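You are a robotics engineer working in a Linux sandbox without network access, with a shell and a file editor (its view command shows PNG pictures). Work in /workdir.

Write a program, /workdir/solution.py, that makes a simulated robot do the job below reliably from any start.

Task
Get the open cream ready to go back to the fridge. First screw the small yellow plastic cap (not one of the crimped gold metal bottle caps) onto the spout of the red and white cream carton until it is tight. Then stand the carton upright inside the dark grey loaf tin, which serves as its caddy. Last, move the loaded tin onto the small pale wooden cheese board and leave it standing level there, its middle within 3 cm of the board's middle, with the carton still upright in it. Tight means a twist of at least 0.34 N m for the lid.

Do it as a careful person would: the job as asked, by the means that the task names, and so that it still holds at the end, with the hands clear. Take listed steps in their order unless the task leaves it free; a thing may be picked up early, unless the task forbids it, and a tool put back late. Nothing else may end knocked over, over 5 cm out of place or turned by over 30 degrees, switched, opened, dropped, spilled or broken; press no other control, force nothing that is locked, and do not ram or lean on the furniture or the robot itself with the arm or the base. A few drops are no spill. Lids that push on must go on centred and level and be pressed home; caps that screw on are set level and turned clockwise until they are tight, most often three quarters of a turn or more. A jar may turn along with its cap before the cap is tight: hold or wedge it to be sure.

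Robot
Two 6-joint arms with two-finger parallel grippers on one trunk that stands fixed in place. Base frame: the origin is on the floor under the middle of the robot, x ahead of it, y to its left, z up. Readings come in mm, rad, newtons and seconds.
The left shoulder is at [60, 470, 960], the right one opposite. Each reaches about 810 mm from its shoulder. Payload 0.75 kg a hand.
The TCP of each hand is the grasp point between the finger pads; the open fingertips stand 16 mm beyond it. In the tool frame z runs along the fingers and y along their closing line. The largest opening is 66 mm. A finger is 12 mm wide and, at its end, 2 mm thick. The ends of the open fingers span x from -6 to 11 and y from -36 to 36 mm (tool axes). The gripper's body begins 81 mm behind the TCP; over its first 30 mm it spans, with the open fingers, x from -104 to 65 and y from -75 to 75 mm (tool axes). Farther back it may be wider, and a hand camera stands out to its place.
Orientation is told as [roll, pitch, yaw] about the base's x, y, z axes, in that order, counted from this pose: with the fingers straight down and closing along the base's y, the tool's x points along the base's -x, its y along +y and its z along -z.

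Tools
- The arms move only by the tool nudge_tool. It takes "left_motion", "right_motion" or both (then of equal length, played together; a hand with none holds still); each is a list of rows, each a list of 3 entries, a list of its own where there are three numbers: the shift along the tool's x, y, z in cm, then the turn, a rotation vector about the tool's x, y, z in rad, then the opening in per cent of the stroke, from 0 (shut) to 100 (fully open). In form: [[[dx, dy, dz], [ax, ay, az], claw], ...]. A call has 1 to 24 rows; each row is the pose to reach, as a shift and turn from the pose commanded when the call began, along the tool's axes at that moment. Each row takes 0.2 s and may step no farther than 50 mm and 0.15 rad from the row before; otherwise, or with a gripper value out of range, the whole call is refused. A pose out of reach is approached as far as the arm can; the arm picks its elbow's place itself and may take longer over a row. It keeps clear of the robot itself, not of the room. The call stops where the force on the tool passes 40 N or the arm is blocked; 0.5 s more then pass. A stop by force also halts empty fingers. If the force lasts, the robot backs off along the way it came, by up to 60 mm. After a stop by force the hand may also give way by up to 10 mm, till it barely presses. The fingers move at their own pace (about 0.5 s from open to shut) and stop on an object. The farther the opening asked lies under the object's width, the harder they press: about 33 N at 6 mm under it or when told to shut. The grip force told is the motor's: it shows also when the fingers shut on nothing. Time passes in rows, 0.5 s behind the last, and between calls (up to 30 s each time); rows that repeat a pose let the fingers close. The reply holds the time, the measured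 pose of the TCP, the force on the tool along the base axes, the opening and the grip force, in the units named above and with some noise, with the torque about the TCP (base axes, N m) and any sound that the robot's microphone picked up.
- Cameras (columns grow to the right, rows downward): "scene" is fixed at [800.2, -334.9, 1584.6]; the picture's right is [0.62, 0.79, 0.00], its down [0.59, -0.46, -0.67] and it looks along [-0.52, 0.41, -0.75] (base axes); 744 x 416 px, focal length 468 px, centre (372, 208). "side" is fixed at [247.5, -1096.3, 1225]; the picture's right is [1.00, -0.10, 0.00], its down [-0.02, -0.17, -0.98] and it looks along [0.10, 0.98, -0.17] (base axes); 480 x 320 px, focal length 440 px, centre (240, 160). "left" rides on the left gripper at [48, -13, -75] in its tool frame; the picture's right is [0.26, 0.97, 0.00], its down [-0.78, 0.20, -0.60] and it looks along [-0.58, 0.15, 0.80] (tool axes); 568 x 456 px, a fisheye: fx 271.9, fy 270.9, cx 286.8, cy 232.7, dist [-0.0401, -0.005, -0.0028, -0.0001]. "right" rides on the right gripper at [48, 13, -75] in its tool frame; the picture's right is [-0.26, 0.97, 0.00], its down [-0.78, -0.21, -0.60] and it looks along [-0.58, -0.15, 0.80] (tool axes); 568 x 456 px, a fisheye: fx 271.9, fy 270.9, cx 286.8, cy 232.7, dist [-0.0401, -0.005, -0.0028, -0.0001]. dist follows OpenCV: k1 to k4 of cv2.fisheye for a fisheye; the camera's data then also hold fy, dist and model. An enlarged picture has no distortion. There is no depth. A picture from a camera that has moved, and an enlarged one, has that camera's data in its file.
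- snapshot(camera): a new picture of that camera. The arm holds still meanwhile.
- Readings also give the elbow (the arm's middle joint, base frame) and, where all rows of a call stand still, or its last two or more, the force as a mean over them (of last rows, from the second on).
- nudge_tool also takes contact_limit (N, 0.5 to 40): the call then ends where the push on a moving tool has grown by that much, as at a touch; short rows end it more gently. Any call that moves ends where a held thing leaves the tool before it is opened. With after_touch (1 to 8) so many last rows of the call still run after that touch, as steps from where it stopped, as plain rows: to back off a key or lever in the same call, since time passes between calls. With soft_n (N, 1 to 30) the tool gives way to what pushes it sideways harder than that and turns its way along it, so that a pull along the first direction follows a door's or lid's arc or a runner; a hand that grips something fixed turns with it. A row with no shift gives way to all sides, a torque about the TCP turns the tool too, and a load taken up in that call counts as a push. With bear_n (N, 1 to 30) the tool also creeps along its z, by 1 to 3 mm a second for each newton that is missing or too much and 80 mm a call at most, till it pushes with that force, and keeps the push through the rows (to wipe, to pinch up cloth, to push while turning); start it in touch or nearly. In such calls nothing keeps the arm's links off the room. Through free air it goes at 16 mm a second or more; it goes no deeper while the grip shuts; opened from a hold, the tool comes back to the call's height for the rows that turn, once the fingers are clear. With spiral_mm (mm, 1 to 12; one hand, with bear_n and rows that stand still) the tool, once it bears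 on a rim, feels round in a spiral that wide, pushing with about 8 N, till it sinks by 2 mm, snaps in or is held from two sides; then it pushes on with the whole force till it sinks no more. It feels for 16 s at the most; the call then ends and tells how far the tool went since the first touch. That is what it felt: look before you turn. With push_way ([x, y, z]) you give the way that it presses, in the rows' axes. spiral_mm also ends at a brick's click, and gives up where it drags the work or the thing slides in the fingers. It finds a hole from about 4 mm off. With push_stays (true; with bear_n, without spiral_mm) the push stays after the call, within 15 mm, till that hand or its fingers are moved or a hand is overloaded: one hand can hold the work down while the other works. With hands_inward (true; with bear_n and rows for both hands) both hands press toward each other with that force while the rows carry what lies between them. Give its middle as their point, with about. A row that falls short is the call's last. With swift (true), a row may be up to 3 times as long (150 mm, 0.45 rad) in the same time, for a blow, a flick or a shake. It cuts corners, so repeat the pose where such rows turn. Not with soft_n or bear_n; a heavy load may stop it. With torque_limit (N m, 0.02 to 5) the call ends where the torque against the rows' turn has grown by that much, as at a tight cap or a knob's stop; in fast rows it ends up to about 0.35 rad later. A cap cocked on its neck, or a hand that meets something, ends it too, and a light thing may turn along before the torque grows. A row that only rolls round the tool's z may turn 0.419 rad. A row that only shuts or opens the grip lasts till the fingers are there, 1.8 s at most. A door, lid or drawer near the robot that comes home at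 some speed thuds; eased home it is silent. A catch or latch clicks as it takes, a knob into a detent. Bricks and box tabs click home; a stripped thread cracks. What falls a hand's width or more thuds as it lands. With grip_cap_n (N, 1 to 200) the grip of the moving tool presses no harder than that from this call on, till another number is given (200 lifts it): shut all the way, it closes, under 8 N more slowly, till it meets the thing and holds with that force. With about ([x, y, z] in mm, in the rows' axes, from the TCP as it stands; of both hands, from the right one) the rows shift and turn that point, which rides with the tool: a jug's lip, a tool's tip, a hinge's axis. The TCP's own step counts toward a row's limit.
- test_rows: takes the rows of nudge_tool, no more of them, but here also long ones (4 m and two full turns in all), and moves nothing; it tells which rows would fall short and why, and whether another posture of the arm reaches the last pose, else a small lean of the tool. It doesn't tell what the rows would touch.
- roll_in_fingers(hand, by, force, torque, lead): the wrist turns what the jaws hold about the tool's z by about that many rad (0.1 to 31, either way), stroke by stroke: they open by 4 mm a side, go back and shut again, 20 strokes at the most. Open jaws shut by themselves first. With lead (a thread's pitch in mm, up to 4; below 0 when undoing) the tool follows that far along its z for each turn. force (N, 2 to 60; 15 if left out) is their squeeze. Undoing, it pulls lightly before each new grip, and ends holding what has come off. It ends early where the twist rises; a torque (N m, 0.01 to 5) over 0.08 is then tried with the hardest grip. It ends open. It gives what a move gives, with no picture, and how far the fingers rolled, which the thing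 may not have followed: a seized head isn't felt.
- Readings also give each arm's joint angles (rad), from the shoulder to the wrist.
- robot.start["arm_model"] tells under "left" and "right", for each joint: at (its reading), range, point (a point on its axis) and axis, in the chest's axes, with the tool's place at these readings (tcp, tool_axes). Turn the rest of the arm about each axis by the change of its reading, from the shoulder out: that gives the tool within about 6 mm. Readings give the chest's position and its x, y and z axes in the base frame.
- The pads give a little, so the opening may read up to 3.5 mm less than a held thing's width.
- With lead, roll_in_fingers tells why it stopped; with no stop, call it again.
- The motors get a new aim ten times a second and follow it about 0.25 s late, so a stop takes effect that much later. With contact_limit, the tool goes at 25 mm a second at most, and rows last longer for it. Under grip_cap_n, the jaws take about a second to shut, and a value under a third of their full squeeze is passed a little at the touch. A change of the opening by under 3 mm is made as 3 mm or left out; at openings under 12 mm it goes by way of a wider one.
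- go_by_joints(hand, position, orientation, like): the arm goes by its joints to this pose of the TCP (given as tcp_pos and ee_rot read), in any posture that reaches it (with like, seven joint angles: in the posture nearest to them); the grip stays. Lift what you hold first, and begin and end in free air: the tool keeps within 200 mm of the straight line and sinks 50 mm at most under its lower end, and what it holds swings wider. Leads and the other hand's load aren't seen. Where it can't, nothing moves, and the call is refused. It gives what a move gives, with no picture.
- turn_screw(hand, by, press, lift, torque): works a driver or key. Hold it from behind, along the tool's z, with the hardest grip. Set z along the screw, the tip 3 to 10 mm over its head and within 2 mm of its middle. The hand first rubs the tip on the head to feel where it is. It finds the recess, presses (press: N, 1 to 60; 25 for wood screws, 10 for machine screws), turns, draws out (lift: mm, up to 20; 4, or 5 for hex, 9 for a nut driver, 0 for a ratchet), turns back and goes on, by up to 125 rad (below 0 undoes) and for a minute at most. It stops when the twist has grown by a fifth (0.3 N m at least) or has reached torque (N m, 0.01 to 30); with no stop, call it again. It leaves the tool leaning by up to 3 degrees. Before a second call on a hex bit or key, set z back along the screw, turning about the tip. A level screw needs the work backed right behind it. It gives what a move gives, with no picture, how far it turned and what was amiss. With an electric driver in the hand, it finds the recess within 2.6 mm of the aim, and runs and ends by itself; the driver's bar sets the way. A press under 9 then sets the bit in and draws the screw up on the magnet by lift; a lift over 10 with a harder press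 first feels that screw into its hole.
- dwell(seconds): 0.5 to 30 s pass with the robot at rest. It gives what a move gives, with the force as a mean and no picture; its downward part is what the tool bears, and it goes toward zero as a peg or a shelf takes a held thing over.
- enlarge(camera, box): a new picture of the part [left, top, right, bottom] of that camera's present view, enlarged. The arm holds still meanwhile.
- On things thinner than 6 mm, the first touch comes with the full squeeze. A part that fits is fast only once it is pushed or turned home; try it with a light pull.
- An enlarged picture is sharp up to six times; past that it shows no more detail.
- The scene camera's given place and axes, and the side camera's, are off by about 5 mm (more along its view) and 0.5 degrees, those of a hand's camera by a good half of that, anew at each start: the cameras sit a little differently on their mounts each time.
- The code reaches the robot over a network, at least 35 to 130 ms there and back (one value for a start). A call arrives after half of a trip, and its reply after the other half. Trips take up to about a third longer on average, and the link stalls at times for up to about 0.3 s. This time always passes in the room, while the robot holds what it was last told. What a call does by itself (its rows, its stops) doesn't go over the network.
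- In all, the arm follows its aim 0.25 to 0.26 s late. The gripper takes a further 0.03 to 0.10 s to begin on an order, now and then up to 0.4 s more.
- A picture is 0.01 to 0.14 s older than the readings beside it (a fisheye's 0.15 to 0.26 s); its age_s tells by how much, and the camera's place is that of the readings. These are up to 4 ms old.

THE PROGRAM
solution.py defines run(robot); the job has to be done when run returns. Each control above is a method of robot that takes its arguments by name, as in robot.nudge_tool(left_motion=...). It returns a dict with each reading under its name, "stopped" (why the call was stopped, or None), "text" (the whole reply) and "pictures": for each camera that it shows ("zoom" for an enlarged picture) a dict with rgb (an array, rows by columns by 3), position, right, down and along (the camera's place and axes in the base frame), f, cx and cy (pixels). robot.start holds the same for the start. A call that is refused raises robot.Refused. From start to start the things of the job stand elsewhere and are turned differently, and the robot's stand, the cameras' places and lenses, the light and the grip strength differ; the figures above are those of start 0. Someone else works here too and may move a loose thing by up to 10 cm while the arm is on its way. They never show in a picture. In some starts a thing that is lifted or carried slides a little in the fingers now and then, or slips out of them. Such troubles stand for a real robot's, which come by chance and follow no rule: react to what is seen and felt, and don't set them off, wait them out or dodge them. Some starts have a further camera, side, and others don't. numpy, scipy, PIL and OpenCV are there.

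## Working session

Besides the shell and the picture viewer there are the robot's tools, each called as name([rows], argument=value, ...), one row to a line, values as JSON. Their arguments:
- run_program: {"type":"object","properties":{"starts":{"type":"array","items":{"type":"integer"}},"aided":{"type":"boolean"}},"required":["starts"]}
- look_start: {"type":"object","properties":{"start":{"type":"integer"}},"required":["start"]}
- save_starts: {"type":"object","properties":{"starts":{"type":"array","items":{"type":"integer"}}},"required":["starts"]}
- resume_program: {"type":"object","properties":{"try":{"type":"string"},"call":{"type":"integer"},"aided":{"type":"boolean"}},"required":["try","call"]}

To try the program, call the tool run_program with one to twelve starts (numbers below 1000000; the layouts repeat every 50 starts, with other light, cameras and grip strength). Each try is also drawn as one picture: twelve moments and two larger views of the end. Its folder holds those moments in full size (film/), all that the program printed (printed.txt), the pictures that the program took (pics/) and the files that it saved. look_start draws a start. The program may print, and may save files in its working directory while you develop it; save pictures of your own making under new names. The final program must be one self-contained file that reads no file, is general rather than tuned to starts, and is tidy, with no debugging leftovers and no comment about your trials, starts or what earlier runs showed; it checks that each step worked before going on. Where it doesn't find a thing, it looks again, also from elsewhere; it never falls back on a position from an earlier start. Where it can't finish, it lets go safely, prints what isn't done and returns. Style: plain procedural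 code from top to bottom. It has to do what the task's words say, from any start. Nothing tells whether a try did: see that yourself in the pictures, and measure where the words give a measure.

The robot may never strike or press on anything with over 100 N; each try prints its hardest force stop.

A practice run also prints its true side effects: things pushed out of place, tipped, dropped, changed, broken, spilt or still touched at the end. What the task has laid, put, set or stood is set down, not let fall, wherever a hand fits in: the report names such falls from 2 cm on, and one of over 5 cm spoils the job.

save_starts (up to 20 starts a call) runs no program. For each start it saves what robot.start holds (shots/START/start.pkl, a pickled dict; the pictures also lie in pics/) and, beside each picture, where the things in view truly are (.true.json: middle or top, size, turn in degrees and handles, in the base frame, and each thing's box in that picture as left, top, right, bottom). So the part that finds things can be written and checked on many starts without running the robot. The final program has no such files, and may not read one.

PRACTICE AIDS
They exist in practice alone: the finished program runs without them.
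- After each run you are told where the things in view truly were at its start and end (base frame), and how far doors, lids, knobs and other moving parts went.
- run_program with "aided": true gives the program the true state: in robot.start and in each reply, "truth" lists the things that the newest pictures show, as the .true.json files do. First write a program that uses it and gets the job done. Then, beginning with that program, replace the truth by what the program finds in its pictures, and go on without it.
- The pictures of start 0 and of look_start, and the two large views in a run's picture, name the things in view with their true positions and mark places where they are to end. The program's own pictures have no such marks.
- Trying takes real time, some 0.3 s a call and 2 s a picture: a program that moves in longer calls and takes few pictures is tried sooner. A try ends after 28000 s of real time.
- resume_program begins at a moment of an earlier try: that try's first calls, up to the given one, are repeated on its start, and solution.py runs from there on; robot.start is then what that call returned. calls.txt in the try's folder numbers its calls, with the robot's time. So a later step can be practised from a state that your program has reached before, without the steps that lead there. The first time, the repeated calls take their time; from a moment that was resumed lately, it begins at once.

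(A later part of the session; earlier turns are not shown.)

```bash
cd /workdir && cat dev/p4_find.py dev/p5_plan.py
```

```text
# ---------------------------------------------------------------- searching a picture for a thing

FOUND = {"cap": 0.55, "carton": 0.35, "tin": 0.5, "board": 0.48}
STILL_THERE = {"cap": 0.5, "carton": 0.3, "tin": 0.45, "board": 0.42}
CELL = 2.5
GRID = np.stack(np.meshgrid(np.arange(200, 800, CELL), np.arange(-520, 520, CELL), indexing="ij"), -1)


def colour_cues(image):
    r, g, b = np.moveaxis(np.log(image + 12), -1, 0)
    return {"red": r - g, "grey": b - r, "yellow": 2 * g - r - b, "light": np.log(image.sum(-1) + 36)}


def slopes(cue, soft):
    """The cue's gradient, with all strong edges counting alike."""
    smooth = cv2.GaussianBlur(cue, (7, 7), 1.0)
    gradient = np.nan_to_num(np.array(np.gradient(smooth)))
    return gradient / np.sqrt(np.sum(gradient ** 2, axis=0) + soft ** 2)


def stamp(points, values):
    """A small image with these values at these points around its middle."""
    half = int(np.abs(points[:, :2]).max() / CELL) + 4
    kernel = np.zeros((2 * half + 1, 2 * half + 1), np.float32)
    np.add.at(kernel, tuple(np.round(points[:, :2] / CELL + half).astype(int).T), values / len(points))
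    return cv2.GaussianBlur(kernel, (0, 0), 0.7)


def candidates(view, name, count):
    """Poses at which the rim of the thing's top and its colour match the picture, seen from above."""
    colour, soft, top, rim, turns = {
        "cap": ("yellow", 0.05, 8.0, circle_edge(CAP_RADIUS, 0, ANY), [0.0]),
        "carton": ("red", 0.05, CARTON_TOP, np.vstack([box_edge(27.6, 27.6, 0, ANY, 14, 14, 2), circle_edge(16.5, 0, ANY, 40)
                                                       * [1, 1, 1, 1, 1, 1, -1, -1, 1, 1]]), np.arange(0, 90, 7.5)),
        "tin": ("grey", 0.02, TIN_HEIGHT - 1, box_edge(*TIN_HALF, 0, ANY, 80, 40, 10), np.arange(0, 180, 4.5)),
        "board": ("yellow", 0.012, BOARD_HEIGHT - 3, box_edge(*(BOARD_HALF - 2), 0, ANY, 70, 45, 4), np.arange(0, 180, 4.5))}[name]
    level = things[name]["level"]
    pixels = project(view, np.dstack([GRID, np.full(GRID.shape[:2], level + top)])).astype(np.float32)
    cue = colour_cues(cv2.remap(view["image"], pixels, None, cv2.INTER_LINEAR, borderValue=(np.nan,) * 3))[colour]
    gradient = slopes(cue, soft).astype(np.float32)
    scores = []
    for turn in np.radians(turns):
        points, out = rim[:, :3] @ rot_z(turn).T, rim[:, 6:9] @ rot_z(turn).T
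        scores.append(-sum(cv2.filter2D(gradient[k], -1, stamp(points, out[:, k]), borderType=cv2.BORDER_CONSTANT) for k in (0, 1)))
    best, turn = np.max(scores, axis=0), np.radians(turns)[np.argmax(scores, axis=0)]
    best[(GRID[..., 0] < 290) | (GRID[..., 0] > 720) | (np.abs(GRID[..., 1]) > 440)] = -1
    found = []
    for _ in range(count):
        cell = np.unravel_index(np.argmax(best), best.shape)
        found.append((float(best[cell]), (at_height(GRID[cell], level), rot_z(turn[cell]))))
        best[np.linalg.norm(GRID - GRID[cell], axis=2) < 15] = -1
    return found


def colour_of(view, name, pose, size):
    """Median colour cues on a ring about the middle of the thing's top; size 1 is its rim."""
    a, b, top = SIZE[name]
    pixels = project(view, placed(pose, box_edge(size * a, size * b, top, ANY, 12, 12, 0)[:, :3])).astype(np.float32)
    colours = cv2.remap(view["image"], pixels[None], None, cv2.INTER_LINEAR, borderValue=(np.nan,) * 3)[0]
    colours = colours[np.isfinite(colours[:, 0])]
    return colour_cues(np.median(colours, axis=0) if len(colours) > 4 else np.full(3, np.nan))


def has_its_colour(view, name, pose):
    inside = colour_of(view, name, pose, 0.8 if name == "carton" else 0.55)
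    if name == "cap":
        return inside["red"] > -0.07 and inside["yellow"] > 0.1
    if name == "carton":
        return inside["red"] > 0.2
    if name == "tin":
        return inside["grey"] > -0.5 and inside["yellow"] < 0.1
    return inside["yellow"] > 0.08


def search(view, name):
    """Look all over a picture for a thing; tell whether it was found."""
    best, found = 0.0, None
    for match, pose in candidates(view, name, 4):
        if match > 0.25 and has_its_colour(view, name, pose):
            result = measure(view, [name], {name: pose})
            if result["score"][name] > FOUND[name] and match + 2 * result["score"][name] > best:
                best, found = match + 2 * result["score"][name], result
    if found:
        accept(found)
    return found is not None


def see(view, wanted, also=()):
    """Measure things in a picture where they are expected, and search it for the wanted ones that are not there."""
    names = [name for name in (*wanted, *also) if name in standing()]
    while names:
        result = measure(view, names)
        good = [name for name in names if result["score"][name] > STILL_THERE[name]]
        if good == names:
            accept(result)
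            break
        names = good
    return [name for name in wanted if name in names or search(view, name)]


# ---------------------------------------------------------------- room for the hands

OTHER = {"left": "right", "right": "left"}


def distance_to(points, name, pose):
    local = (points - pose[0]) @ pose[1]
    nearest = np.inf
    for box in np.array(BOXES[name], float):
        beyond = np.abs(local - box.mean(1)) - (box[:, 1] - box[:, 0]) / 2
        nearest = min(nearest, np.min(np.linalg.norm(np.maximum(beyond, 0), axis=1) + np.minimum(beyond.max(1), 0)))
    return nearest


def obstacles(hand, *left_out):
    """The poses of all that this hand must keep clear of."""
    poses = {name: thing["pose"] for name, thing in things.items() if thing["pose"] and name != arms[hand]["load"]}
    poses["hand"] = hand_pose(OTHER[hand])
    return without(poses, *left_out)


def without(poses, *names):
    return {name: pose for name, pose in poses.items() if name not in names}


def room(points, poses):
    return min([distance_to(points, name, pose) for name, pose in poses.items()] + [200.0])


def grasp_room(tool, width, name, poses):
    """The least gap around a hand at a grasp; the fingers may touch the thing that they take."""
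    body = placed(tool, HAND_BODY)
    return min(room(body, poses), room(placed(tool, finger_points(width)), without(poses, name)), body[:, 2].min() - TABLE)


def ease_of(hand, *tools):
    """How far from its limits the arm is at the worst of these poses."""
    return min(slack(joints_for(hand, *tool)) for tool in tools)


def tool_for(pose, held):
    """The hand's pose that puts a thing, held at this pose in the hand, at a pose in the room."""
    return compose(pose, relative(held, ORIGIN))


def backed_off(tool, distance):
    return shifted(tool, -distance * tool[1][:, 2])


def route(hand, goal, points, poses, margin=12.0):
    """Poses that lead to a goal and keep these points of the hand and its load clear; None if there are none."""
    start = hand_pose(hand)
    least = min(margin, room(placed(start, points), poses) - 2, room(placed(goal, points), poses) - 2)
    floor = min(TABLE + margin, placed(start, points)[:, 2].min() - 2, placed(goal, points)[:, 2].min() - 2)

    def over(pose, z, back):
        inward = rot_z(bearing(hand, pose[0]))[:, 0]
        return at_height(pose[0], max(z, pose[0][2])) - back * inward, pose[1]

    def upright(pose):
        return pose[0], rot_about(np.cross(pose[1][:, 2], -UP) * 0.8) @ pose[1]

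    ways = [[goal]]
    middle, across = (start[0] + goal[0]) / 2, np.cross(UP, goal[0] - start[0]) / (flat(goal[0] - start[0]) + 1e-9)
    for aside in (40, -40, 80, -80):
        if (middle + aside * across)[0] > min(start[0][0], goal[0][0]):
            ways += [[(middle + aside * across, R), goal] for R in (start[1], goal[1])]
    for z in np.minimum(max(start[0][2], goal[0][2]) + np.array([0, 18, 40, 70, 100, 140, 190]), 1110):
        for back in (0,) if arms[hand]["load"] else (0, 60, 130):
            a, b = over(start, z, back), over(goal, z, back)
            ways += [[b, goal], [a, goal], [a, b, goal]]
            if arms[hand]["load"] is None and z > 1000:
                ways += [[a, upright(a), upright(b), b, goal]]
    for way in ways:
        path = plan(hand, start, way, 25.0)
        if path is not None:
            swept = np.vstack([placed(true_pose(hand, q), points) for q in path])
            if swept[:, 2].min() >= floor and room(swept, poses) >= least:
                return way
    return None


def go(hand, *poses, **options):
    stopped = move(hand, *poses, **options)
    if stopped:
        raise Trouble(f"the {hand} hand was stopped: {stopped}")


def travel(hand, goal, width=None, pace=35.0, riders=()):
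    """Go to a pose around all known things, with whatever the hand holds."""
    load = arms[hand]["load"]
    points = [HAND_BODY, finger_points(max(opening(hand), width or 0))]
    if load:
        points.append(placed(arms[hand]["held"], thing_points(load)))
    way = route(hand, goal, np.vstack(points), obstacles(hand, *riders))
    if way is None:
        raise Trouble(f"the {hand} hand has no free way to {np.round(goal[0])}")
    go(hand, *way, width=width, pace=pace)


# ---------------------------------------------------------------- grasps

CAP_WIDTH, TIN_WIDTH = 42.0, 34.0


def cap_grasp(pose, heading, lean=0.0):
    R = pointing(heading, lean)
    return pose[0] + (1.0 + 4 * np.cos(lean) + 7 * np.sin(lean)) * UP - R @ [1.5, 0, 12], R


def carton_grasp(pose, heading, lean, roll):
    R = pointing(heading, lean, roll)
    return pose[0] + 90 * UP - R @ [2, 0, 6], R


def hold_grasp(pose, heading):
    """From the side, camera on top, shallow enough to leave the spout to the other hand."""
    return pose[0] + 90 * UP - 18 * rot_z(heading)[:, 0], pointing(heading, 1.2, np.pi)


def tin_grasp(pose, side, along, lean, roll):
    """Astride a long wall, sloping with it and leaning along it."""
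    R = pose[1] @ rot_about([-0.29 * side, 0, 0]) @ pointing(0.0, lean, roll)
    return placed(pose, np.array([along, side * 50.5, TIN_HEIGHT - 33])) - R @ [3, 0, TIP], R


def best_of(options):
    """Of pairs (merit, choice), the one with the greatest merit. A merit of 1 means ample margins, 0 none."""
    return max(options, key=lambda option: option[0], default=(-1.0, None))


def best_cap_grasp(pose, poses, lean=0.0):
    options = []
    for turn in np.radians(np.arange(-165, 166, 15) if lean == 0 else np.arange(-90, 91, 15)):
        tool = cap_grasp(pose, bearing("left", pose[0]) + turn, lean)
        merit = min(ease_of("left", tool, backed_off(tool, 50)) / 0.15, 1.5)
        if merit > 0:
            merit = min(merit, grasp_room(tool, CAP_WIDTH, "cap", poses) / 14)
        options.append((merit - 0.05 * abs(turn), tool))
    return best_of(options)


def hold_merit(pose, heading, poses):
    """How well the right hand can hold a carton that stands here while the left hand works above its spout."""
    tool = hold_grasp(pose, heading)
    merit = min(ease_of("right", tool, backed_off(tool, 90), shifted(tool, 90 * UP)) / 0.17,
                ease_of("left", (pose[0] + (SPOUT_TOP + 55) * UP, pointing(bearing("left", pose[0])))) / 0.17, 1.5)
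    if merit > 0:
        merit = min(merit, *(grasp_room(backed_off(tool, back), STROKE, "carton", poses) / 16 for back in (0, 45, 90)))
    return merit


def hold_heading(pose):
    return 0.5 + wrap(yaw_of(pose) - 0.5, np.pi / 2)


def cap_merit(pose, heading, poses):
    """How well the cap can be picked up while the carton is held here."""
    return best_cap_grasp(poses["cap"], {**poses, "carton": pose, "hand": hold_grasp(pose, heading)})[0]


def work_spots(poses):
    """Places and turns at which the carton could be held, the best first."""
    front = min(poses["tin"][0][0] - 10, things["carton"]["pose"][0][0])
    corners, spots = thing_points("carton")[::3], []
    for x in front + np.arange(0, 100, 14):
        for y in np.arange(20, 230, 14):
            for heading in np.radians([15, 25, 35, 42, 48]):
                pose = (np.array([x, y, TABLE]), rot_z(heading))
                merit = room(placed(pose, corners), poses) / 22
                if merit > 0.4:
                    spots.append((min(merit, hold_merit(pose, heading, poses)), pose))
    return sorted((spot for spot in spots if spot[0] > 0.4), key=lambda spot: -spot[0])


def best_work_spot(poses):
    best = (-1.0, None)
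    for merit, pose in work_spots(poses):
        if merit <= best[0] or best[0] > 1.0:
            break
        if flat(pose[0] - poses["cap"][0]) > 70:
            best = best_of([best, (min(merit, cap_merit(pose, yaw_of(pose), poses)), pose)])
    return best


def best_carton_move(pose, target, poses):
    """A grasp from above with which the left hand can take the carton to a target, and the target turned to suit."""
    options = []
    for quarter in range(4):
        for lean in (0.0, 0.25, 0.5, 0.7):
            for roll in (0.0, np.pi):
                tool = carton_grasp(pose, yaw_of(pose) + quarter * np.pi / 2, lean, roll)
                merit = min(ease_of("left", tool, backed_off(tool, 70), shifted(tool, 45 * UP)) / 0.2,
                            grasp_room(tool, STROKE, "carton", poses) / 14, 1.3)
                for turn in np.arange(4) * np.pi / 2 if merit > 0 else ():
                    goal = (target[0], target[1] @ rot_z(turn))
                    end = compose(goal, relative(pose, tool))
                    swing = abs(joints_for("left", *end)[5] - joints_for("left", *tool)[5])
                    options.append((min(merit, ease_of("left", end, backed_off(end, 70)) / 0.2,
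                                        grasp_room(end, STROKE, "carton", without(poses, "carton")) / 14)
                                    - 0.2 * lean - 0.05 * swing - 0.02 * roll, (tool, goal)))
    return best_of(options)


def best_cap_move(poses, spot):
    """A grasp with which the left hand can move the cap, and a place for it that is well away from the carton's spot."""
    pose = things["cap"]["pose"]
    merit, tool = best_of((merit - 0.5 * lean, tool) for lean in (0.0, 0.3, 0.55)
                          for merit, tool in [best_cap_grasp(pose, poses, lean)])
    options = []
    for x in max(spot[0][0], 370) + np.array([0, 35, 70]):
        for y in spot[0][1] + np.array([130, 160, 190, 220]):
            p = np.array([x, y, TABLE])
            goal = (p, rot_z(bearing("left", p) - bearing("left", pose[0])) @ pose[1])
            end = compose(goal, relative(pose, tool))
            options.append((min(merit, ease_of("left", end) / 0.15, grasp_room(end, CAP_WIDTH, "cap", without(poses, "cap")) / 20,
                                cap_merit(spot, yaw_of(spot), {**poses, "cap": goal})) - 0.0005 * flat(p - pose[0]), (tool, goal)))
    return best_of(options)


def best_tin_move(pose, target, poses):
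    """A hand and its grasp on a long wall, as near the load's middle as there is room, to take the tin to a target."""
    carton = relative(pose, poses["carton"])[0]
    loaded = np.all(np.abs(carton[:2]) < TIN_HALF)
    balance, options = 0.25 * carton[0] * loaded, []
    for hand in ("right", "left"):
        side = 1.0 if pose[1][:, 1] @ (SHOULDER[hand] - pose[0] - [400, 0, 0]) > 0 else -1.0
        for along in np.arange(-60, 61, 10):
            for lean in (0.0, 0.2, -0.2, 0.4, -0.4, 0.6, -0.6):
                for roll in (0.0, np.pi):
                    tool = tin_grasp(pose, side, along, lean, roll)
                    goal = (target[0], rot_z(wrap(yaw_of(target) - yaw_of(pose), np.pi)) @ pose[1])
                    end = compose(goal, relative(pose, tool))
                    merit = min(ease_of(hand, tool, backed_off(tool, 80), shifted(end, 20 * UP), backed_off(end, 60)) / 0.2, 1.2)
                    if merit > 0 and abs(joints_for(hand, *end)[5] - joints_for(hand, *tool)[5]) < 3:
                        merit = min(merit, *(grasp_room(backed_off(tool, back), TIN_WIDTH, "tin", poses) / 12 for back in (0, 30, 60)))
                        options.append((merit - 0.012 * abs(along - balance) - 0.3 * abs(lean), (hand, tool, goal)))
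    return best_of(options)
```

```bash
cd /workdir && cat dev/p6_handle.py dev/xc.py dev/x8.py dev/dbg.py dev/pics.py dev/lg.py dev/ov.py dev/t8.py tools.py
```

```text
# ---------------------------------------------------------------- finding, taking and setting down

MIRROR = {"left": 1.0, "right": -1.0}
SQUEEZE = {"cap": 200, "carton": 15, "tin": 200}
HELD_OPENING = {"cap": (21.0, 30.0), "carton": (48.0, 61.0), "tin": (1.5, 14.0)}


def look(hand, *wanted):
    """Take a picture with a hand's camera; tell whether it shows all the wanted things."""
    view = hand_view(hand)
    load = arms[hand]["load"]
    if load:
        hide(view, placed(compose(hand_pose(hand), arms[hand]["held"]), thing_points(load)))
    return len(see(view, wanted, [name for name in things if name not in wanted])) == len(wanted)


def park(hand):
    goal = (np.array([290.0, 340 * MIRROR[hand], 1090.0]), pointing(-0.5 * MIRROR[hand], 0.1))
    if np.linalg.norm(hand_pose(hand)[0] - goal[0]) > 30:
        travel(hand, goal, width=STROKE, pace=45)


def look_over(hand, place, *wanted):
    """Look at the table from above, from one of several places."""
    x, y, heading, lean = ((380, 130, -1.2, 0.0), (330, 130, -0.6, 0.1), (420, 280, -0.3, 0.2), (430, 40, -1.0, 0.5))[place]
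    travel(hand, (np.array([x, y * MIRROR[hand], 1080.0]), pointing(heading * MIRROR[hand], lean)), width=STROKE, pace=45)
    return look(hand, *wanted)


def find(name):
    """Look for a thing with the fixed cameras, then with each free hand from several places."""
    for camera in cameras:
        if see(room_view(camera), [name]):
            return
    for hand in ("right", "left") if name in ("tin", "board") else ("left", "right"):
        for place in range(4) if arms[hand]["load"] is None else ():
            found = look_over(hand, place, name)
            if found or place == 3:
                park(hand)
            if found:
                return
    raise Trouble(f"the {name} was not found")


def survey():
    """Find all four things, and learn from them how far each hand is from where it is read."""
    for camera in cameras:
        unknown = [name for name in ("tin", "board", "carton", "cap") if things[name]["pose"] is None]
        see(room_view(camera), unknown if camera == "scene" else [], list(standing()))
    for hand in ("right", "left"):
        park(OTHER[hand])
        for place in range(4):
            look_over(hand, place, *[name for name in things if things[name]["pose"] is None])
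            if np.trace(state["covariance"][np.ix_(arms[hand]["slots"][3:6], arms[hand]["slots"][3:6])]) < np.radians(2.4) ** 2:
                break
    for name in things:
        if things[name]["pose"] is None:
            find(name)


def take(hand, name, tool, width, stages):
    """Come up to a grasp in stages, measuring the thing anew at each, and grip it."""
    planned = things[name]["pose"]
    grasp = relative(planned, tool)
    for distance in stages:
        stage = backed_off(compose(things[name]["pose"], grasp), distance)
        if distance == stages[0]:
            travel(hand, stage, width=width)
        else:
            go(hand, stage, pace=15)
        if not look(hand, name):
            things[name]["lost"] = True
            raise Trouble(f"the {name} is not where it was")
        turn = 0.0 if name == "cap" else wrap(yaw_of(things[name]["pose"]) - yaw_of(planned), np.pi / (2 if name == "carton" else 1))
        things[name]["pose"] = (things[name]["pose"][0], rot_z(turn) @ planned[1])
        if flat(things[name]["pose"][0] - planned[0]) > 16 or abs(turn) > 0.15:
            raise Trouble(f"the {name} has been moved")
    tool = compose(things[name]["pose"], grasp)
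    go(hand, backed_off(tool, 0.85 * stages[-1]), tool, pace=8)
    show(hand, f'at grasp {tool[0]}'); tell(name)
    arms[hand]["held"] = relative(hand_pose(hand), things[name]["pose"])
    if not HELD_OPENING[name][0] < grip(hand, 0, grip_cap_n=SQUEEZE[name]) < HELD_OPENING[name][1]:
        things[name]["lost"] = True
        raise Trouble(f"the {hand} hand did not get hold of the {name}")
    arms[hand]["load"] = name
    show(hand, 'gripped'); tell(name)


def let_go(hand, width, distance):
    """Open the fingers, note where the thing stands and draw back."""
    name = arms[hand]["load"]
    pose = compose(hand_pose(hand), arms[hand]["held"])
    things[name]["pose"] = (at_height(pose[0], things[name]["level"]), rot_z(yaw_of(pose)))
    link = link_of(lambda change: compose(true_pose(hand, read_joints(hand), arms[hand]["offsets"] + change), arms[hand]["held"]), 9)
    tie(state["covariance"], name, arms[hand], link, 4.0, 0.05)
    grip(hand, width)
    arms[hand]["load"] = None
    show(hand, 'let go'); tell(name)
    go(hand, backed_off(hand_pose(hand), distance), pace=15)


def carry(hand, goal, riders=()):
    """Lift what the hand holds a little, take it over a goal and lower it till it stands."""
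    tool = tool_for(goal, arms[hand]["held"])
    go(hand, shifted(hand_pose(hand), 14 * UP), pace=8)
    show(hand, 'lifted'); tell()
    travel(hand, shifted(tool, 14 * UP), pace=20, riders=riders)
    show(hand, 'over'); tell()
    go(hand, shifted(tool, -3 * UP), pace=5, free=False)
    things[arms[hand]["load"]]["level"] = goal[0][2]
    show(hand, f'down {tool[0]}'); tell()


def move_carton(target):
    merit, choice = best_carton_move(things["carton"]["pose"], target, obstacles("left"))
    if merit < 0:
        raise Trouble("the carton cannot be taken from above")
    take("left", "carton", choice[0], STROKE, (80, 50))
    carry("left", choice[1])
    let_go("left", STROKE, 70)


def move_cap(tool, goal):
    take("left", "cap", tool, CAP_WIDTH, (50, 16))
    carry("left", goal)
    let_go("left", CAP_WIDTH, 45)


def shift_tin(target):
    merit, choice = best_tin_move(things["tin"]["pose"], target, standing())
    if merit < 0:
        raise Trouble("the tin cannot be taken")
    hand, tool, goal = choice
    park(OTHER[hand])
    take(hand, "tin", tool, TIN_WIDTH, (90, 50))
    carry(hand, goal)
    let_go(hand, TIN_WIDTH, 70)
    look(hand, "tin")
    park(hand)


def make_room():
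    """Arrange things so that one hand can hold the carton while the other picks up the cap and screws it on."""
    for _ in range(6):
        carton, poses = things["carton"]["pose"], without(standing(), "carton")
        heading = hold_heading(carton)
        as_it_is = min(hold_merit(carton, heading, poses), cap_merit(carton, heading, poses))
        if as_it_is > 0.5:
            return
        merit, spot = best_work_spot(poses)
        spots = work_spots(without(poses, "cap"))
        say('as it is', as_it_is, 'spot', merit, spot and spot[0], len(spots))
        if merit > 0.75:
            move_carton(spot)
        elif not spots or spots[0][0] < 0.9:
            tin = poses["tin"]
            shift_tin((np.array([tin[0][0], min(tin[0][1] - 40, -130), TABLE]), rot_z(np.pi / 2)))
        else:
            merit, choice = best_cap_move(standing(), spots[0][1])
            if merit > 0.3:
                move_cap(*choice)
            else:
                move_carton(max(spots, key=lambda spot: flat(spot[1][0] - poses["cap"][0]))[1])
    raise Trouble("there is no place to work on the carton")
def held_cap(view, spread=(2, .5, 2.5)):
    arm = arms['left']; guess = arm['held'][0] * [1, 0, 1]
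    x, _, [s] = fit_outlines(view, [cap_outline], lambda x: [relative(arm['mount'], (guess + x * spread, DOWN))], 3)
    say('held cap', guess + x * spread, s); arm['held'] = (guess + x * spread, DOWN)
    return guess + x * spread
def spout(view):
    hide(view, placed(compose(hand_pose('left'), arms['left']['held']), np.vstack([circle_edge(14.5, z, 0)[:, :3] for z in (-0.5, 11)])))
    res = measure(view, ['carton']); accept(res)
def run(robot):
    set_up(robot); h = 'left'; r = 'right'
    survey(); make_room()
    C = things['carton']['pose']
    take(r, 'carton', hold_grasp(C, hold_heading(C)), STROKE, (90, 42))
    hand_view(r)
    m, tool = best_cap_grasp(things['cap']['pose'], obstacles(h)); say('cap merit', m)
    take(h, 'cap', tool, CAP_WIDTH, (50, 16))
    C = things['carton']['pose'][0]; R = pointing(bearing(h, C), 0, -2.85 + arms[h]['offsets'][5])
    travel(h, (C + (SPOUT_TOP + 45) * UP - 22 * R[:, 0], R)); show(h)
    v = hand_view(h); g = held_cap(v); spout(v); tell()
    C = things['carton']['pose'][0]
    P = C + SPOUT_TOP * UP - R @ g
    move(h, (P + 20 * UP, R), (P + 4 * UP, R), pace=8, ease=False)
    line_up(h, C - hand_pose(h)[1] @ g); show(h, 'hover ' + str(P)); hand_view(h); hand_view(r); tell('cap', 'carton')
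    sink(h, hand_pose(h)[0][2] - P[2] + 8, 5); show(h, f'sunk {P[2] - hand_pose(h)[0][2]:.1f}'); hand_view(h); hand_view(r); tell('cap', 'carton')
    zoom(robot, 'side', C + 120 * UP, 90)
    press(h, 3); show(h, 'pressed')
    for k in range(5):
        st = twist(h, 0.8); show(h, 'turn'); show(r); hand_view(r); tell('cap', 'carton')
        if reading(h, 'moment')[2] > 0.14: break
    for k in range(14):
        if read_joints(h)[5] > 2.85: break
        st = twist(h, 0.14); show(h, 'turn'); show(r); tell('cap', 'carton')
        if reading(h, 'moment')[2] > 0.55: break
    hand_view(r); zoom(robot, 'side', C + 120 * UP, 90)


# ---- development aids
import pickle, time, copy, traceback, sys
np.set_printoptions(precision=1, suppress=True, linewidth=200)
LOG = []
TXT = []
NAMES = {'cap': 'lid', 'carton': 'light cream carton', 'tin': 'loaf tin', 'board': 'cheese board'}
def say(*a):
    TXT.append(f"[{state['reply'].get('time_s', 0):.0f} #{getattr(state.get('robot'), 'n', 0)}] " + ' '.join(f'{x:.2f}' if isinstance(x, (float, np.floating)) else str(x) for x in a))
def show(h, tag=''):
    r = state['reply']
    say(tag, h[0], 'p', hand_pose(h)[0], 'F', reading(h, 'force'), 'M', r[h + '_moment'], 'o', opening(h), 'g', r[h + '_grasp_force'], 'q5', float(np.degrees(read_joints(h)[5])), 
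        [l[:130] for l in r['text'].split('\n') if not l.startswith(('left', 'right', 'chest', 'time_s', 'stops so'))] or '')
def truth_of(r, name):
    c = [t for t in r.get('truth', []) if t['name'] == NAMES[name] and 'centre' in t and t['centre'][0] < 760]
    return c[0] if c else None
def tell(*names):
    r = state['robot'].last
    x = [f"{n} {[int(v) for v in t['centre']]} y{t['yaw']:.0f} t{t['tilt']}" for n in names or NAMES for t in [truth_of(r, n)] if t]
    if x: say('   TRUE', *x)
def from_truth():
    for n in NAMES:
        t = truth_of(state['robot'].last, n)
        if t: put(n, (np.array([*t['centre'][:2], t['foot_top_z'][0]]), rot_z(np.radians(t['yaw']))), 5)
def snap():
    return copy.deepcopy(dict(arms=arms, cameras=cameras, things={n: dict(t, outline=t['outline'].__name__) for n, t in things.items()},
                              state={k: v for k, v in state.items() if k not in ('robot', 'reply')}))
def unsnap(s):
    s = copy.deepcopy(s); arms.update(s['arms']); cameras.clear(); cameras.update(s['cameras']); state.update(s['state'])
    things.update({n: dict(t, outline=globals()[t['outline']]) for n, t in s['things'].items()})
class Spy:
    def __init__(s, robot):
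        s.r = robot; s.start = s.last = robot.start; s.Refused = robot.Refused; s.n = 0; s.keep('start', {}, robot.start, snap())
    def keep(s, name, kw, r, before):
        r = dict(r); r['pictures'] = {c: dict(p, rgb=cv2.imencode('.jpg', p['rgb'], [cv2.IMWRITE_JPEG_QUALITY, 97, cv2.IMWRITE_JPEG_SAMPLING_FACTOR, cv2.IMWRITE_JPEG_SAMPLING_FACTOR_444])[1]) for c, p in r.get('pictures', {}).items()}
        LOG.append(dict(n=s.n, name=name, kw=kw, r=r, snap=before))
    def __getattr__(s, name):
        def call(**kw):
            before = snap(); r = getattr(s.r, name)(**kw); s.n += 1; s.last = r; s.keep(name, kw, r, before)
            if r.get('stopped'): say('STOPPED', str(r['stopped'])[:150])
            return r
        return call
_accept = accept
def accept(res):
    _accept(res); r = getattr(state['robot'], 'last', {})
    def one(n):
        t = truth_of(r, n); p = things[n]['pose']
        return f"{n} {p[0][:2]} {np.degrees(yaw_of(p)):.0f} q{res['score'][n]:.2f}" + (f" e{p[0][:2] - t['centre'][:2]}" if t else '')
    say('  seen', getattr(state['robot'], 'n', 0) and LOG[-1]['kw'].get('camera'), *[one(n) for n in res['score']])
_run = globals().get('run')
def run(robot):
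    try: _run(Spy(robot))
    except Exception: TXT.append(traceback.format_exc()); print(traceback.format_exc()[-400:])
    finally:
        pickle.dump(LOG, open('log.pkl', 'wb')); open('trace.txt', 'w').write('\n'.join(TXT) + '\n')
def restore(robot, name, n):
    "the program's state just after call n"
    L = pickle.load(open(f'/workdir/runs/{name}/log.pkl', 'rb'))
    unsnap(([e for e in L if e['n'] > n][:1] or L[-1:])[0]['snap'])
    for h in arms: arms[h]['claw'] = [x for x in L if x['n'] <= n][-1]['snap']['arms'][h]['claw']
    state.update(robot=robot, reply=robot.start if 'left_opening' in robot.start else [x['r'] for x in L if x['n'] <= n and 'left_opening' in x['r']][-1]); robot.n = n
def zoom(robot, cam, P, half=70):
    pic = robot.start['pictures'].get(cam)
    if pic is None: return
    v = make_view(dict(pic, rgb=np.zeros((4, 4, 3), np.uint8))); v['owner'] = {'offsets': np.zeros(6)}; u, w = project(v, P)
    W, H = (744, 416) if cam == 'scene' else (480, 320); b = half * H / W
    u = np.clip(u, half, W - half); w = np.clip(w, b, H - b)
    robot.enlarge(camera=cam, box=[int(u - half), int(w - b), int(u + half), int(w + b)])
import sys; sys.path.insert(0,'/workdir/dev')
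from lg import *
L=getlog(sys.argv[1]); ims=[];lab=[]; a,b=int(sys.argv[2]),int(sys.argv[3]); cams=sys.argv[4].split(',') if len(sys.argv)>4 else None
for e in L:
    if e['name'] in('snapshot','enlarge') and a<=e['n']<=b:
        for c,p in e['r']['pictures'].items():
            if not cams or c in cams: ims.append(cv2.resize(p['rgb'],(568,456))); lab.append(f"{e['n']} {c}")
cols=min(len(ims),3 if len(ims)<=6 else 4 if len(ims)<=12 else 5)
sheet(ims,cols,'a.jpg',lab,min(1,1500/568/cols)); print(lab)
import sys,glob,os; sys.path.insert(0,'/workdir')
from tools import *
def rundir(n=None):
    if n is None: return max(glob.glob('/workdir/runs/*'),key=lambda d:os.path.getmtime(d+'/printed.txt') if os.path.exists(d+'/printed.txt') else 0)
    return sorted(glob.glob(f'/workdir/runs/{n}*'))[-1]
def getlog(n=None):
    L=pickle.load(open(rundir(n)+'/log.pkl','rb'))
    for e in L:
        for p in e['r']['pictures'].values(): p['rgb']=cv2.imdecode(p['rgb'],1)
    return L
import sys; sys.path.insert(0,'/workdir'); sys.path.insert(0,'/workdir/dev')
from lg import *
import solution as S
np.set_printoptions(precision=2,suppress=True,linewidth=200)
def at(L,n):
    "restore the state at call n and return its hand view"
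    i=[k for k,e in enumerate(L) if e['n']==n][0]; e=L[i]
    S.arms.update(e['arms'])
    for h in S.arms: S.arms[h].setdefault('wrist',1.0)
    S.state['reply']=[x['r'] for x in L[:i+1] if 'left_opening' in x['r']][-1]
    for name, outline, height in (("cap", S.cap_outline, S.CAP_HEIGHT), ("carton", S.open_carton_outline, S.CARTON_TOP), ("tin", S.tin_outline, S.TIN_HEIGHT), ("board", S.board_outline, S.BOARD_HEIGHT)):
        S.things[name]={"outline":outline,"height":height,"pose":e['things'].get(name)}
    h=e['kw'].get('camera','left')
    return h,S.hand_view(h,e['r']['pictures'][h])
def crop(view,c,half,z,pts=(),gain=1.0):
    M=np.array([[z,0,(half-c[0])*z],[0,z,(half-c[1])*z]],float)
    im=cv2.warpAffine(np.clip(view['rgb']*gain,0,255).astype(np.uint8),M,(int(2*half*z),)*2,flags=cv2.INTER_CUBIC)
    for p in pts:
        q=M@[p[0],p[1],1]; cv2.circle(im,(int(round(q[0])),int(round(q[1]))),1,(0,255,255),-1)
    return im
def outline_px(view,outline,pose):
    e=outline(pose[1].T@(view['pose'][0]-pose[0])); return S.project(view,e[:,:3]@pose[1].T+pose[0])
import sys; sys.path.insert(0,'dev')
from ov import *
from solution import *
_m=S.measure
def m(v,names,g=None):
    r=_m(v,names,g); 
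    if not g: print('     try',' '.join(f"{n} {x:.2f}" for n,x in r['score'].items()))
    return r
for s in (12,0,5):
    L=getlog(f'017_start{s}'); T=truth(s)
    class R: start=L[0]['r']
    set_up(R)
    def rep(tag,seen): print(s,tag,seen,*[f"{n}{np.round(t['pose'][0][:2]-T[NAMES[n]]['centre'][:2]).astype(int)}" for n,t in things.items() if t['pose']], *[np.round(np.degrees(a['offsets'][:6]),1) for h,a in arms.items() if h in tag])
    rep('scene',see(room_view('scene',R.start['pictures']['scene']),['tin','board','carton','cap']))
    rep('side',see(room_view('side',R.start['pictures']['side']),[],['tin','board','carton','cap']))
    for e in L[1:]:
        if e['name']!='snapshot': state['reply']=e['r']; continue
        h=e['kw']['camera']; v=hand_view(h,e['r']['pictures'][h]); p0=hand_pose(h)
        r=measure(v,list(standing())); sc=' '.join(f'{x:.2f}' for x in r['score'].values())
        see(v,[n for n in things if things[n]['pose'] is None],list(standing())); d=relative(p0,hand_pose(h))
        rep(f"{h} {e['n']} {sc} jump {np.linalg.norm(d[0]):.1f} {np.degrees(np.linalg.norm(rot_vector(d[1]))):.1f}",'')
import pickle, json, numpy as np, glob
def load(s): return pickle.load(open(f'/workdir/shots/{s}/start.pkl','rb'))
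def truth(s):
    T={}
    for f in glob.glob(f'/workdir/shots/{s}/pics/*.true.json'):
        for t in json.load(open(f))['things']:
            if 'centre' in t: T[t['name']]=t
            else: T[t['name']+'_top']=t
    return T
import cv2
def sheet(ims,cols,name,labels=None,scale=1.0):
    h=max(i.shape[0] for i in ims); w=max(i.shape[1] for i in ims)
    rows=(len(ims)+cols-1)//cols
    S=np.zeros((rows*h,cols*w,3),np.uint8)
    for k,i in enumerate(ims):
        if i.ndim==2: i=np.dstack([i]*3)
        r,c=divmod(k,cols); S[r*h:r*h+i.shape[0],c*w:c*w+i.shape[1]]=i
        if labels is not None: cv2.putText(S,str(labels[k]),(c*w+4,r*h+20),0,0.7,(0,255,255),2)
    if scale!=1: S=cv2.resize(S,None,fx=scale,fy=scale,interpolation=cv2.INTER_AREA if scale<1 else cv2.INTER_CUBIC)
    cv2.imwrite(f'/workdir/v/{name}.png' if '.' not in name else f'/workdir/v/{name}',S[...,::-1])
```

```bash
cd /workdir && ls runs/018_start12 runs/018_start12/film && cat runs/018_start12/trace.txt | cut -c1-220 | head -150; cat runs/018_start12/printed.txt | tail -30 | cut -c1-250
```

```text
runs/018_start12:
calls.txt
film
film.png
log.pkl
pics
printed.txt
solution.py
trace.txt

runs/018_start12/film:
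00_0s.png
01_0s.png
02_13s.png
03_18s.png
04_29s.png
05_37s.png
06_50s.png
07_55s.png
08_66s.png
09_72s.png
10_85s.png
11_89s.png
[0 #1]   seen scene tin [ 356.8 -126.8] 90 q0.55 e[ 9.8 -3.8]
[0 #1]   seen scene board [532.5 -11.2] 90 q0.62 e[ 7.5 -1.2]
[0 #1]   seen scene carton [398.6  61.6] 37 q0.51 e[ 5.6 -2.4]
[0 #1]   seen scene cap [424.7 248.4] 0 q0.89 e[ 4.7 -1.6]
[0 #2]   seen side cap [420.9 250. ] -0 q0.77 e[ 0.9 -0. ] carton [393.9  62.6] 37 q0.56 e[ 0.9 -1.4] tin [ 346.9 -122.8] 90 q0.72 e[-0.1  0.2] board [525.9  -8.2] 90 q0.75 e[0.9 1.8]
[7 #5]   seen right carton [393.1  62.3] 36 q0.43 e[ 0.1 -1.7] tin [ 347.6 -126.4] 90 q0.70 e[ 0.6 -3.4] board [524.4 -12.8] 90 q0.63 e[-0.6 -2.8]
[13 #8]   seen left cap [419.  247.8] -0 q0.56 e[-1.  -2.2] carton [393.2  62.7] 37 q0.53 e[ 0.2 -1.3] tin [ 345.7 -124.8] 90 q0.58 e[-1.3 -1.8] board [523.2 -11.2] 90 q0.59 e[-1.8 -1.2]
[13 #8] as it is -0.51 spot 1.50 [335.7 104.  860. ] 278
[16 #10]   seen left carton [393.1  62.3] 36 q0.56 e[ 0.1 -1.7] cap [418.5 249.6] -0 q0.77 e[-1.5 -0.4] tin [ 345.9 -125.1] 90 q0.48 e[-1.1 -2.1] board [523.1 -10.9] 90 q0.79 e[-1.9 -0.9]
[18 #12]   seen left carton [393.2  62. ] 35 q0.49 e[ 0.2 -2. ] cap [418.5 250.1] -0 q0.84 e[-1.5  0.1] board [523.2 -10.8] 90 q0.85 e[-1.8 -0.8]
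[21 #13] at grasp [394.4  60.4 956. ] l p [393.4  63.1 949.4] F [ 5.4 -6.   1.4] M [0.16, 0.27, 0.0] o 66.10 g 0.00 q5 7.24 
[21 #13]    TRUE carton [393, 64, 926] y-143 t0
[22 #14] gripped l p [392.2  63.4 950.1] F [-9.5 11.3 -2.1] M [-0.17, -0.14, 0.0] o 53.60 g 15.70 q5 7.22 
[22 #14]    TRUE carton [393, 65, 927] y-144 t0
[24 #15] lifted l p [391.2  65.2 960.3] F [-9.  11.3 -9.2] M [-0.35, -0.17, -0.03] o 53.60 g 14.70 q5 7.23 
[24 #15]    TRUE cap [420, 250, 865] y90 t0 carton [392, 67, 937] y-144 t1 tin [347, -123, 895] y90 t0 board [525, -10, 872] y90 t0
[26 #16] over l p [335.2 103.2 960.6] F [ 1.3 -2.8 -5. ] M [-0.04, -0.11, 0.0] o 53.60 g 15.10 q5 24.92 
[26 #16]    TRUE cap [420, 250, 865] y90 t0 carton [336, 105, 938] y-164 t0 tin [347, -123, 895] y90 t0 board [525, -10, 872] y90 t0
[28 #17] down [336.3 104.9 949.4] l p [336.6 105.1 949.4] F [  8.8 -10.    4.1] M [0.26, 0.17, 0.0] o 53.60 g 15.00 q5 25.00 
[28 #17]    TRUE cap [420, 250, 865] y90 t0 carton [338, 107, 927] y-164 t0 tin [347, -123, 895] y90 t0 board [525, -10, 872] y90 t0
[29 #18] let go l p [336.1 104.8 949.4] F [ 3.8 -3.8 -0.2] M [0.17, 0.07, -0.03] o 65.70 g 0.10 q5 25.04 
[29 #18]    TRUE carton [338, 107, 926] y-164 t0
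[38 #22]   seen right carton [339.2 106.3] 17 q0.46 e[ 1.2 -0.7] cap [419.9 251.9] -0 q0.65 e[-0.1  1.9] tin [ 346.7 -125.2] 90 q0.53 e[-0.3 -2.2]
[41 #24]   seen right carton [339.4 106.4] 17 q0.49 e[ 1.4 -0.6] cap [420.1 251.6] -0 q0.61 e[0.1 1.6] board [523.2  -9.9] 91 q0.50 e[-1.8  0.1]
[44 #25] at grasp [322.2 101.2 950. ] r p [321.  103.8 948.2] F [ 0.6 12.1  0.2] M [-0.07, -0.11, -0.39] o 66.10 g 0.00 q5 -76.82 
[44 #25]    TRUE carton [338, 107, 926] y-164 t0
[46 #26] gripped r p [321.4 103.4 948.1] F [-0.6 -5.6  0.3] M [0.07, -0.06, 0.19] o 53.60 g 15.40 q5 -76.55 
[46 #26]    TRUE carton [337, 109, 927] y-164 t1
[46 #27] cap merit 1.50
[50 #29]   seen left cap [419.7 250.5] -0 q0.72 e[-0.3  0.5]
[52 #31]   seen left cap [419.6 250.4] -0 q0.67 e[-0.4  0.4]
[54 #32] at grasp [420.9 249.6 877. ] l p [421.  249.5 878.4] F [ 6.4 -3.4  0.7] M [0.22, 0.17, -0.04] o 41.80 g 0.10 q5 2.68 
[54 #32]    TRUE cap [420, 250, 865] y90 t0
[55 #33] gripped l p [421.  249.6 878.3] F [ 4.9 -1.9  0.4] M [0.03, 0.18, 0.0] o 26.20 g 33.20 q5 2.45 
[55 #33]    TRUE cap [420, 250, 866] y90 t0
[63 #35]  l p [ 329.7  126.4 1037.4] F [ 5.7 -5.5  4.7] M [0.29, 0.34, 0.03] o 26.20 g 32.90 q5 -162.80 
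[63 #36] held cap [ 2.5  0.3 16.9] 0.68
[63 #36]   seen left carton [339.6 106.6] 17 q0.19 e[ 2.6 -2.4]
[63 #36]    TRUE cap [330, 124, 1024] y-125 t1 carton [337, 109, 927] y-164 t1 tin [347, -123, 895] y90 t0 board [525, -10, 872] y90 t0
[65 #37]    line [-0.2  1. ] 1014.00
[66 #38]    line [ 0.6 -0.1] 1011.50
[67 #39]    line [ 0.3 -0.8] 1010.90
[68 #40] hover [ 338.9  109.  1009.1] l p [ 338.7  109.3 1010.2] F [-0.6  2.6  1.7] M [0.29, 0.31, -0.01] o 26.20 g 32.50 q5 -163.35 
[68 #42]    TRUE cap [337, 109, 998] y-125 t1 carton [337, 109, 927] y-164 t1
[70 #43] sunk 2.5 l p [ 339.4  107.7 1006.6] F [ 8.  -8.6 18.3] M [0.55, 0.52, 0.02] o 26.20 g 32.90 q5 -163.03 
[70 #45]    TRUE cap [338, 108, 994] y-125 t1 carton [338, 108, 927] y-165 t1
[72 #47] pressed l p [ 339.4  107.6 1006.6] F [ 3.4 -4.5 15.4] M [-0.06, 0.42, -0.02] o 26.20 g 33.20 q5 -163.18 
[74 #48] turn l p [ 339.6  108.1 1006.1] F [-0.8  0.  12.2] M [0.02, 0.4, 0.03] o 26.20 g 33.40 q5 -117.54 
[74 #48]  r p [322.3 102.7 946.9] F [0.2 1.1 0. ] M [-0.02, 0.13, -0.13] o 53.60 g 14.80 q5 -77.08 
[74 #49]    TRUE cap [337, 108, 994] y-171 t1 carton [337, 109, 927] y-165 t1
[77 #50] turn l p [ 339.3  107.8 1005.4] F [ 2.5 -2.7 11.6] M [0.21, 0.41, 0.1] o 26.20 g 32.90 q5 -71.92 
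[77 #50]  r p [321.3 103.2 947. ] F [0.6 0.9 0.1] M [-0.19, 0.1, -0.18] o 53.60 g 15.20 q5 -77.30 
[77 #51]    TRUE cap [336, 109, 993] y143 t1 carton [337, 109, 927] y-164 t1
[79 #52] turn l p [ 338.9  107.2 1005.2] F [ 1.8 -3.6 10.6] M [0.21, 0.23, 0.09] o 26.20 g 33.10 q5 -25.87 
[79 #52]  r p [321.  103.5 947. ] F [ 1.3  1.8 -0.2] M [-0.23, -0.01, -0.32] o 53.60 g 15.40 q5 -77.57 
[79 #53]    TRUE cap [335, 109, 993] y97 t1 carton [337, 109, 927] y-164 t1
[82 #54] turn l p [ 338.4  106.2 1004.3] F [-3.9  2.9  5.9] M [0.04, 0.03, 0.08] o 26.20 g 32.90 q5 19.91 
[82 #54]  r p [321.2 103.6 947. ] F [ 0.8  1.1 -0.1] M [-0.27, 0.03, -0.3] o 53.60 g 14.80 q5 -77.60 
[82 #55]    TRUE cap [336, 110, 992] y51 t1 carton [337, 109, 927] y-164 t1
[84 #56] turn l p [ 337.6  106.1 1003.9] F [-0.3 -3.3  8.9] M [0.04, 0.04, 0.05] o 26.20 g 33.00 q5 65.96 
[84 #56]  r p [321.6 103.4 946.9] F [ 1.8  2.3 -0.7] M [-0.22, 0.03, -0.24] o 53.60 g 15.50 q5 -77.36 
[84 #57]    TRUE cap [336, 109, 992] y5 t1 carton [337, 109, 927] y-164 t0
[85 #58] turn l p [ 337.5  106.2 1003.8] F [-3.3  1.1  6.1] M [-0.15, -0.01, 0.07] o 26.20 g 33.10 q5 73.86 
[85 #58]  r p [321.7 103.4 946.8] F [1.3 1.9 0.3] M [-0.14, 0.02, -0.13] o 53.60 g 15.20 q5 -77.37 
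[85 #58]    TRUE cap [337, 109, 992] y-3 t1 carton [337, 109, 927] y-164 t0
[86 #59] turn l p [ 337.5  106.3 1003.7] F [-7.   6.1  2.4] M [-0.28, -0.16, 0.2] o 26.20 g 33.20 q5 81.42 
[86 #59]  r p [321.8 103.4 946.8] F [ 1.8  1.4 -0.3] M [-0.11, 0.03, -0.14] o 53.60 g 14.80 q5 -77.25 
[86 #59]    TRUE cap [337, 109, 991] y-10 t0 carton [337, 109, 927] y-164 t0
[88 #60] turn l p [ 337.6  106.3 1003.6] F [ 1.8 -5.6 11.7] M [0.39, 0.53, 0.36] o 26.20 g 33.10 q5 88.53 
[88 #60]  r p [322.1 103.4 946.9] F [ 1.4  0.9 -0.5] M [-0.15, 0.01, -0.29] o 53.60 g 15.50 q5 -77.25 
[88 #60]    TRUE cap [337, 109, 991] y-17 t0 carton [337, 109, 927] y-164 t0
[89 #61] turn l p [ 337.8  106.5 1003.4] F [-6.4  5.2  2.5] M [-0.21, -0.17, 0.59] o 26.20 g 33.40 q5 96.11 
[89 #61]  r p [322.1 103.3 946.9] F [1.4 1.  0.1] M [-0.12, -0.01, -0.19] o 53.60 g 15.00 q5 -76.96 
[89 #61]    TRUE cap [337, 109, 991] y-25 t0 carton [337, 109, 927] y-165 t0
```

View /workdir/runs/018_start12/film.png

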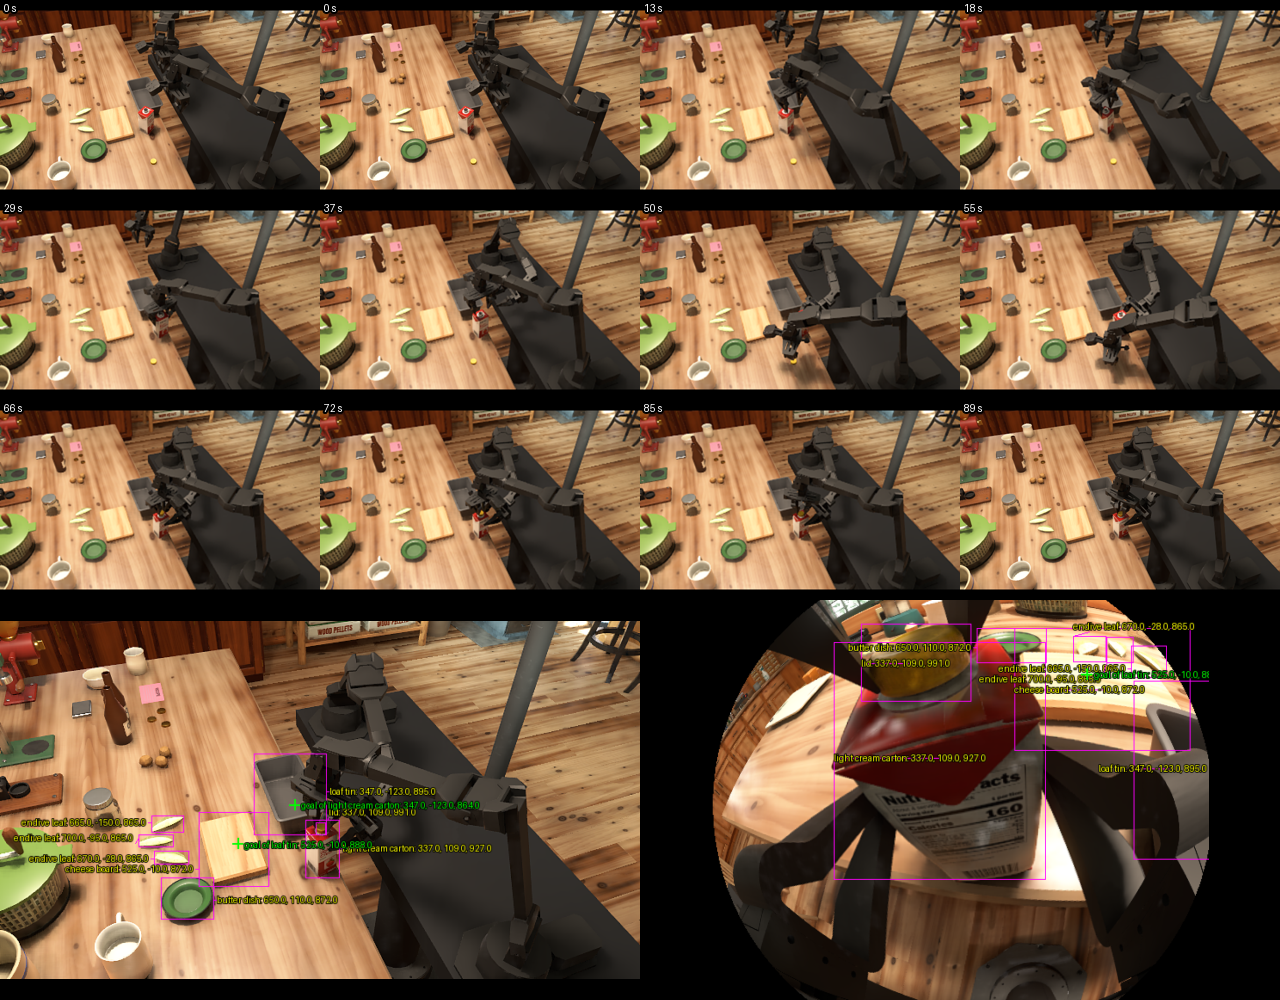

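```bash
cd /workdir && cat runs/018_start12/calls.txt | cut -c1-200 | head -20; cat runs/018_start12/printed.txt; cat shots/12/pics/000_scene.true.json | head -c 3500; python3 dev/pics.py 018_start12 27 63 right,left
```

```text
1 0.2 s snapshot
2 1.8 s snapshot
3 4.2 s nudge_tool
4 7.4 s nudge_tool
5 7.5 s snapshot
6 10.3 s nudge_tool
7 12.7 s nudge_tool
8 12.8 s snapshot
9 15.7 s nudge_tool
10 16.1 s snapshot
11 17.8 s nudge_tool
12 17.9 s snapshot
13 21.0 s nudge_tool
14 22.4 s nudge_tool
15 24.0 s nudge_tool
16 26.1 s nudge_tool
17 28.1 s nudge_tool
18 29.1 s nudge_tool
19 31.3 s nudge_tool
20 36.8 s nudge_tool
{"time_s": 0.0, "things": [{"name": "light cream carton", "centre": [393.0, 64.0, 926.0], "size": [57.0, 57.0, 133.0], "yaw": -143.0, "tilt": 0, "foot_top_z": [860.0, 993.0], "box": [320, 222, 358, 289]}, {"name": "loaf tin", "top": [347.0, -123.0, 864.0], "size": [206.0, 86.0], "yaw": 90.0}, {"name": "loaf tin", "centre": [347.0, -123.0, 895.0], "size": [250.0, 130.0, 70.0], "yaw": 90.0, "tilt": 0, "foot_top_z": [860.0, 930.0], "box": [295, 154, 379, 242]}, {"name": "cheese board", "centre": [525.0, -10.0, 872.0], "size": [200.0, 130.0, 25.0], "yaw": 90.0, "tilt": 0, "foot_top_z": [860.0, 885.0], "box": [231, 222, 312, 308]}, {"name": "lid", "centre": [420.0, 250.0, 865.0], "size": [27.0, 27.0, 11.0], "yaw": 90.0, "tilt": 0, "foot_top_z": [860.0, 871.0], "box": [350, 344, 364, 359]}, {"name": "butter dish", "centre": [650.0, 110.0, 872.0], "size": [110.0, 110.0, 24.0], "yaw": 90.0, "tilt": 0, "foot_top_z": [860.0, 884.0], "box": [187, 298, 248, 346]}]}['27 right', '29 left', '31 left', '36 left', '41 left', '42 right', '44 left', '45 right', '49 right', '51 right', '53 right', '55 right', '57 right', '62 right']
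```

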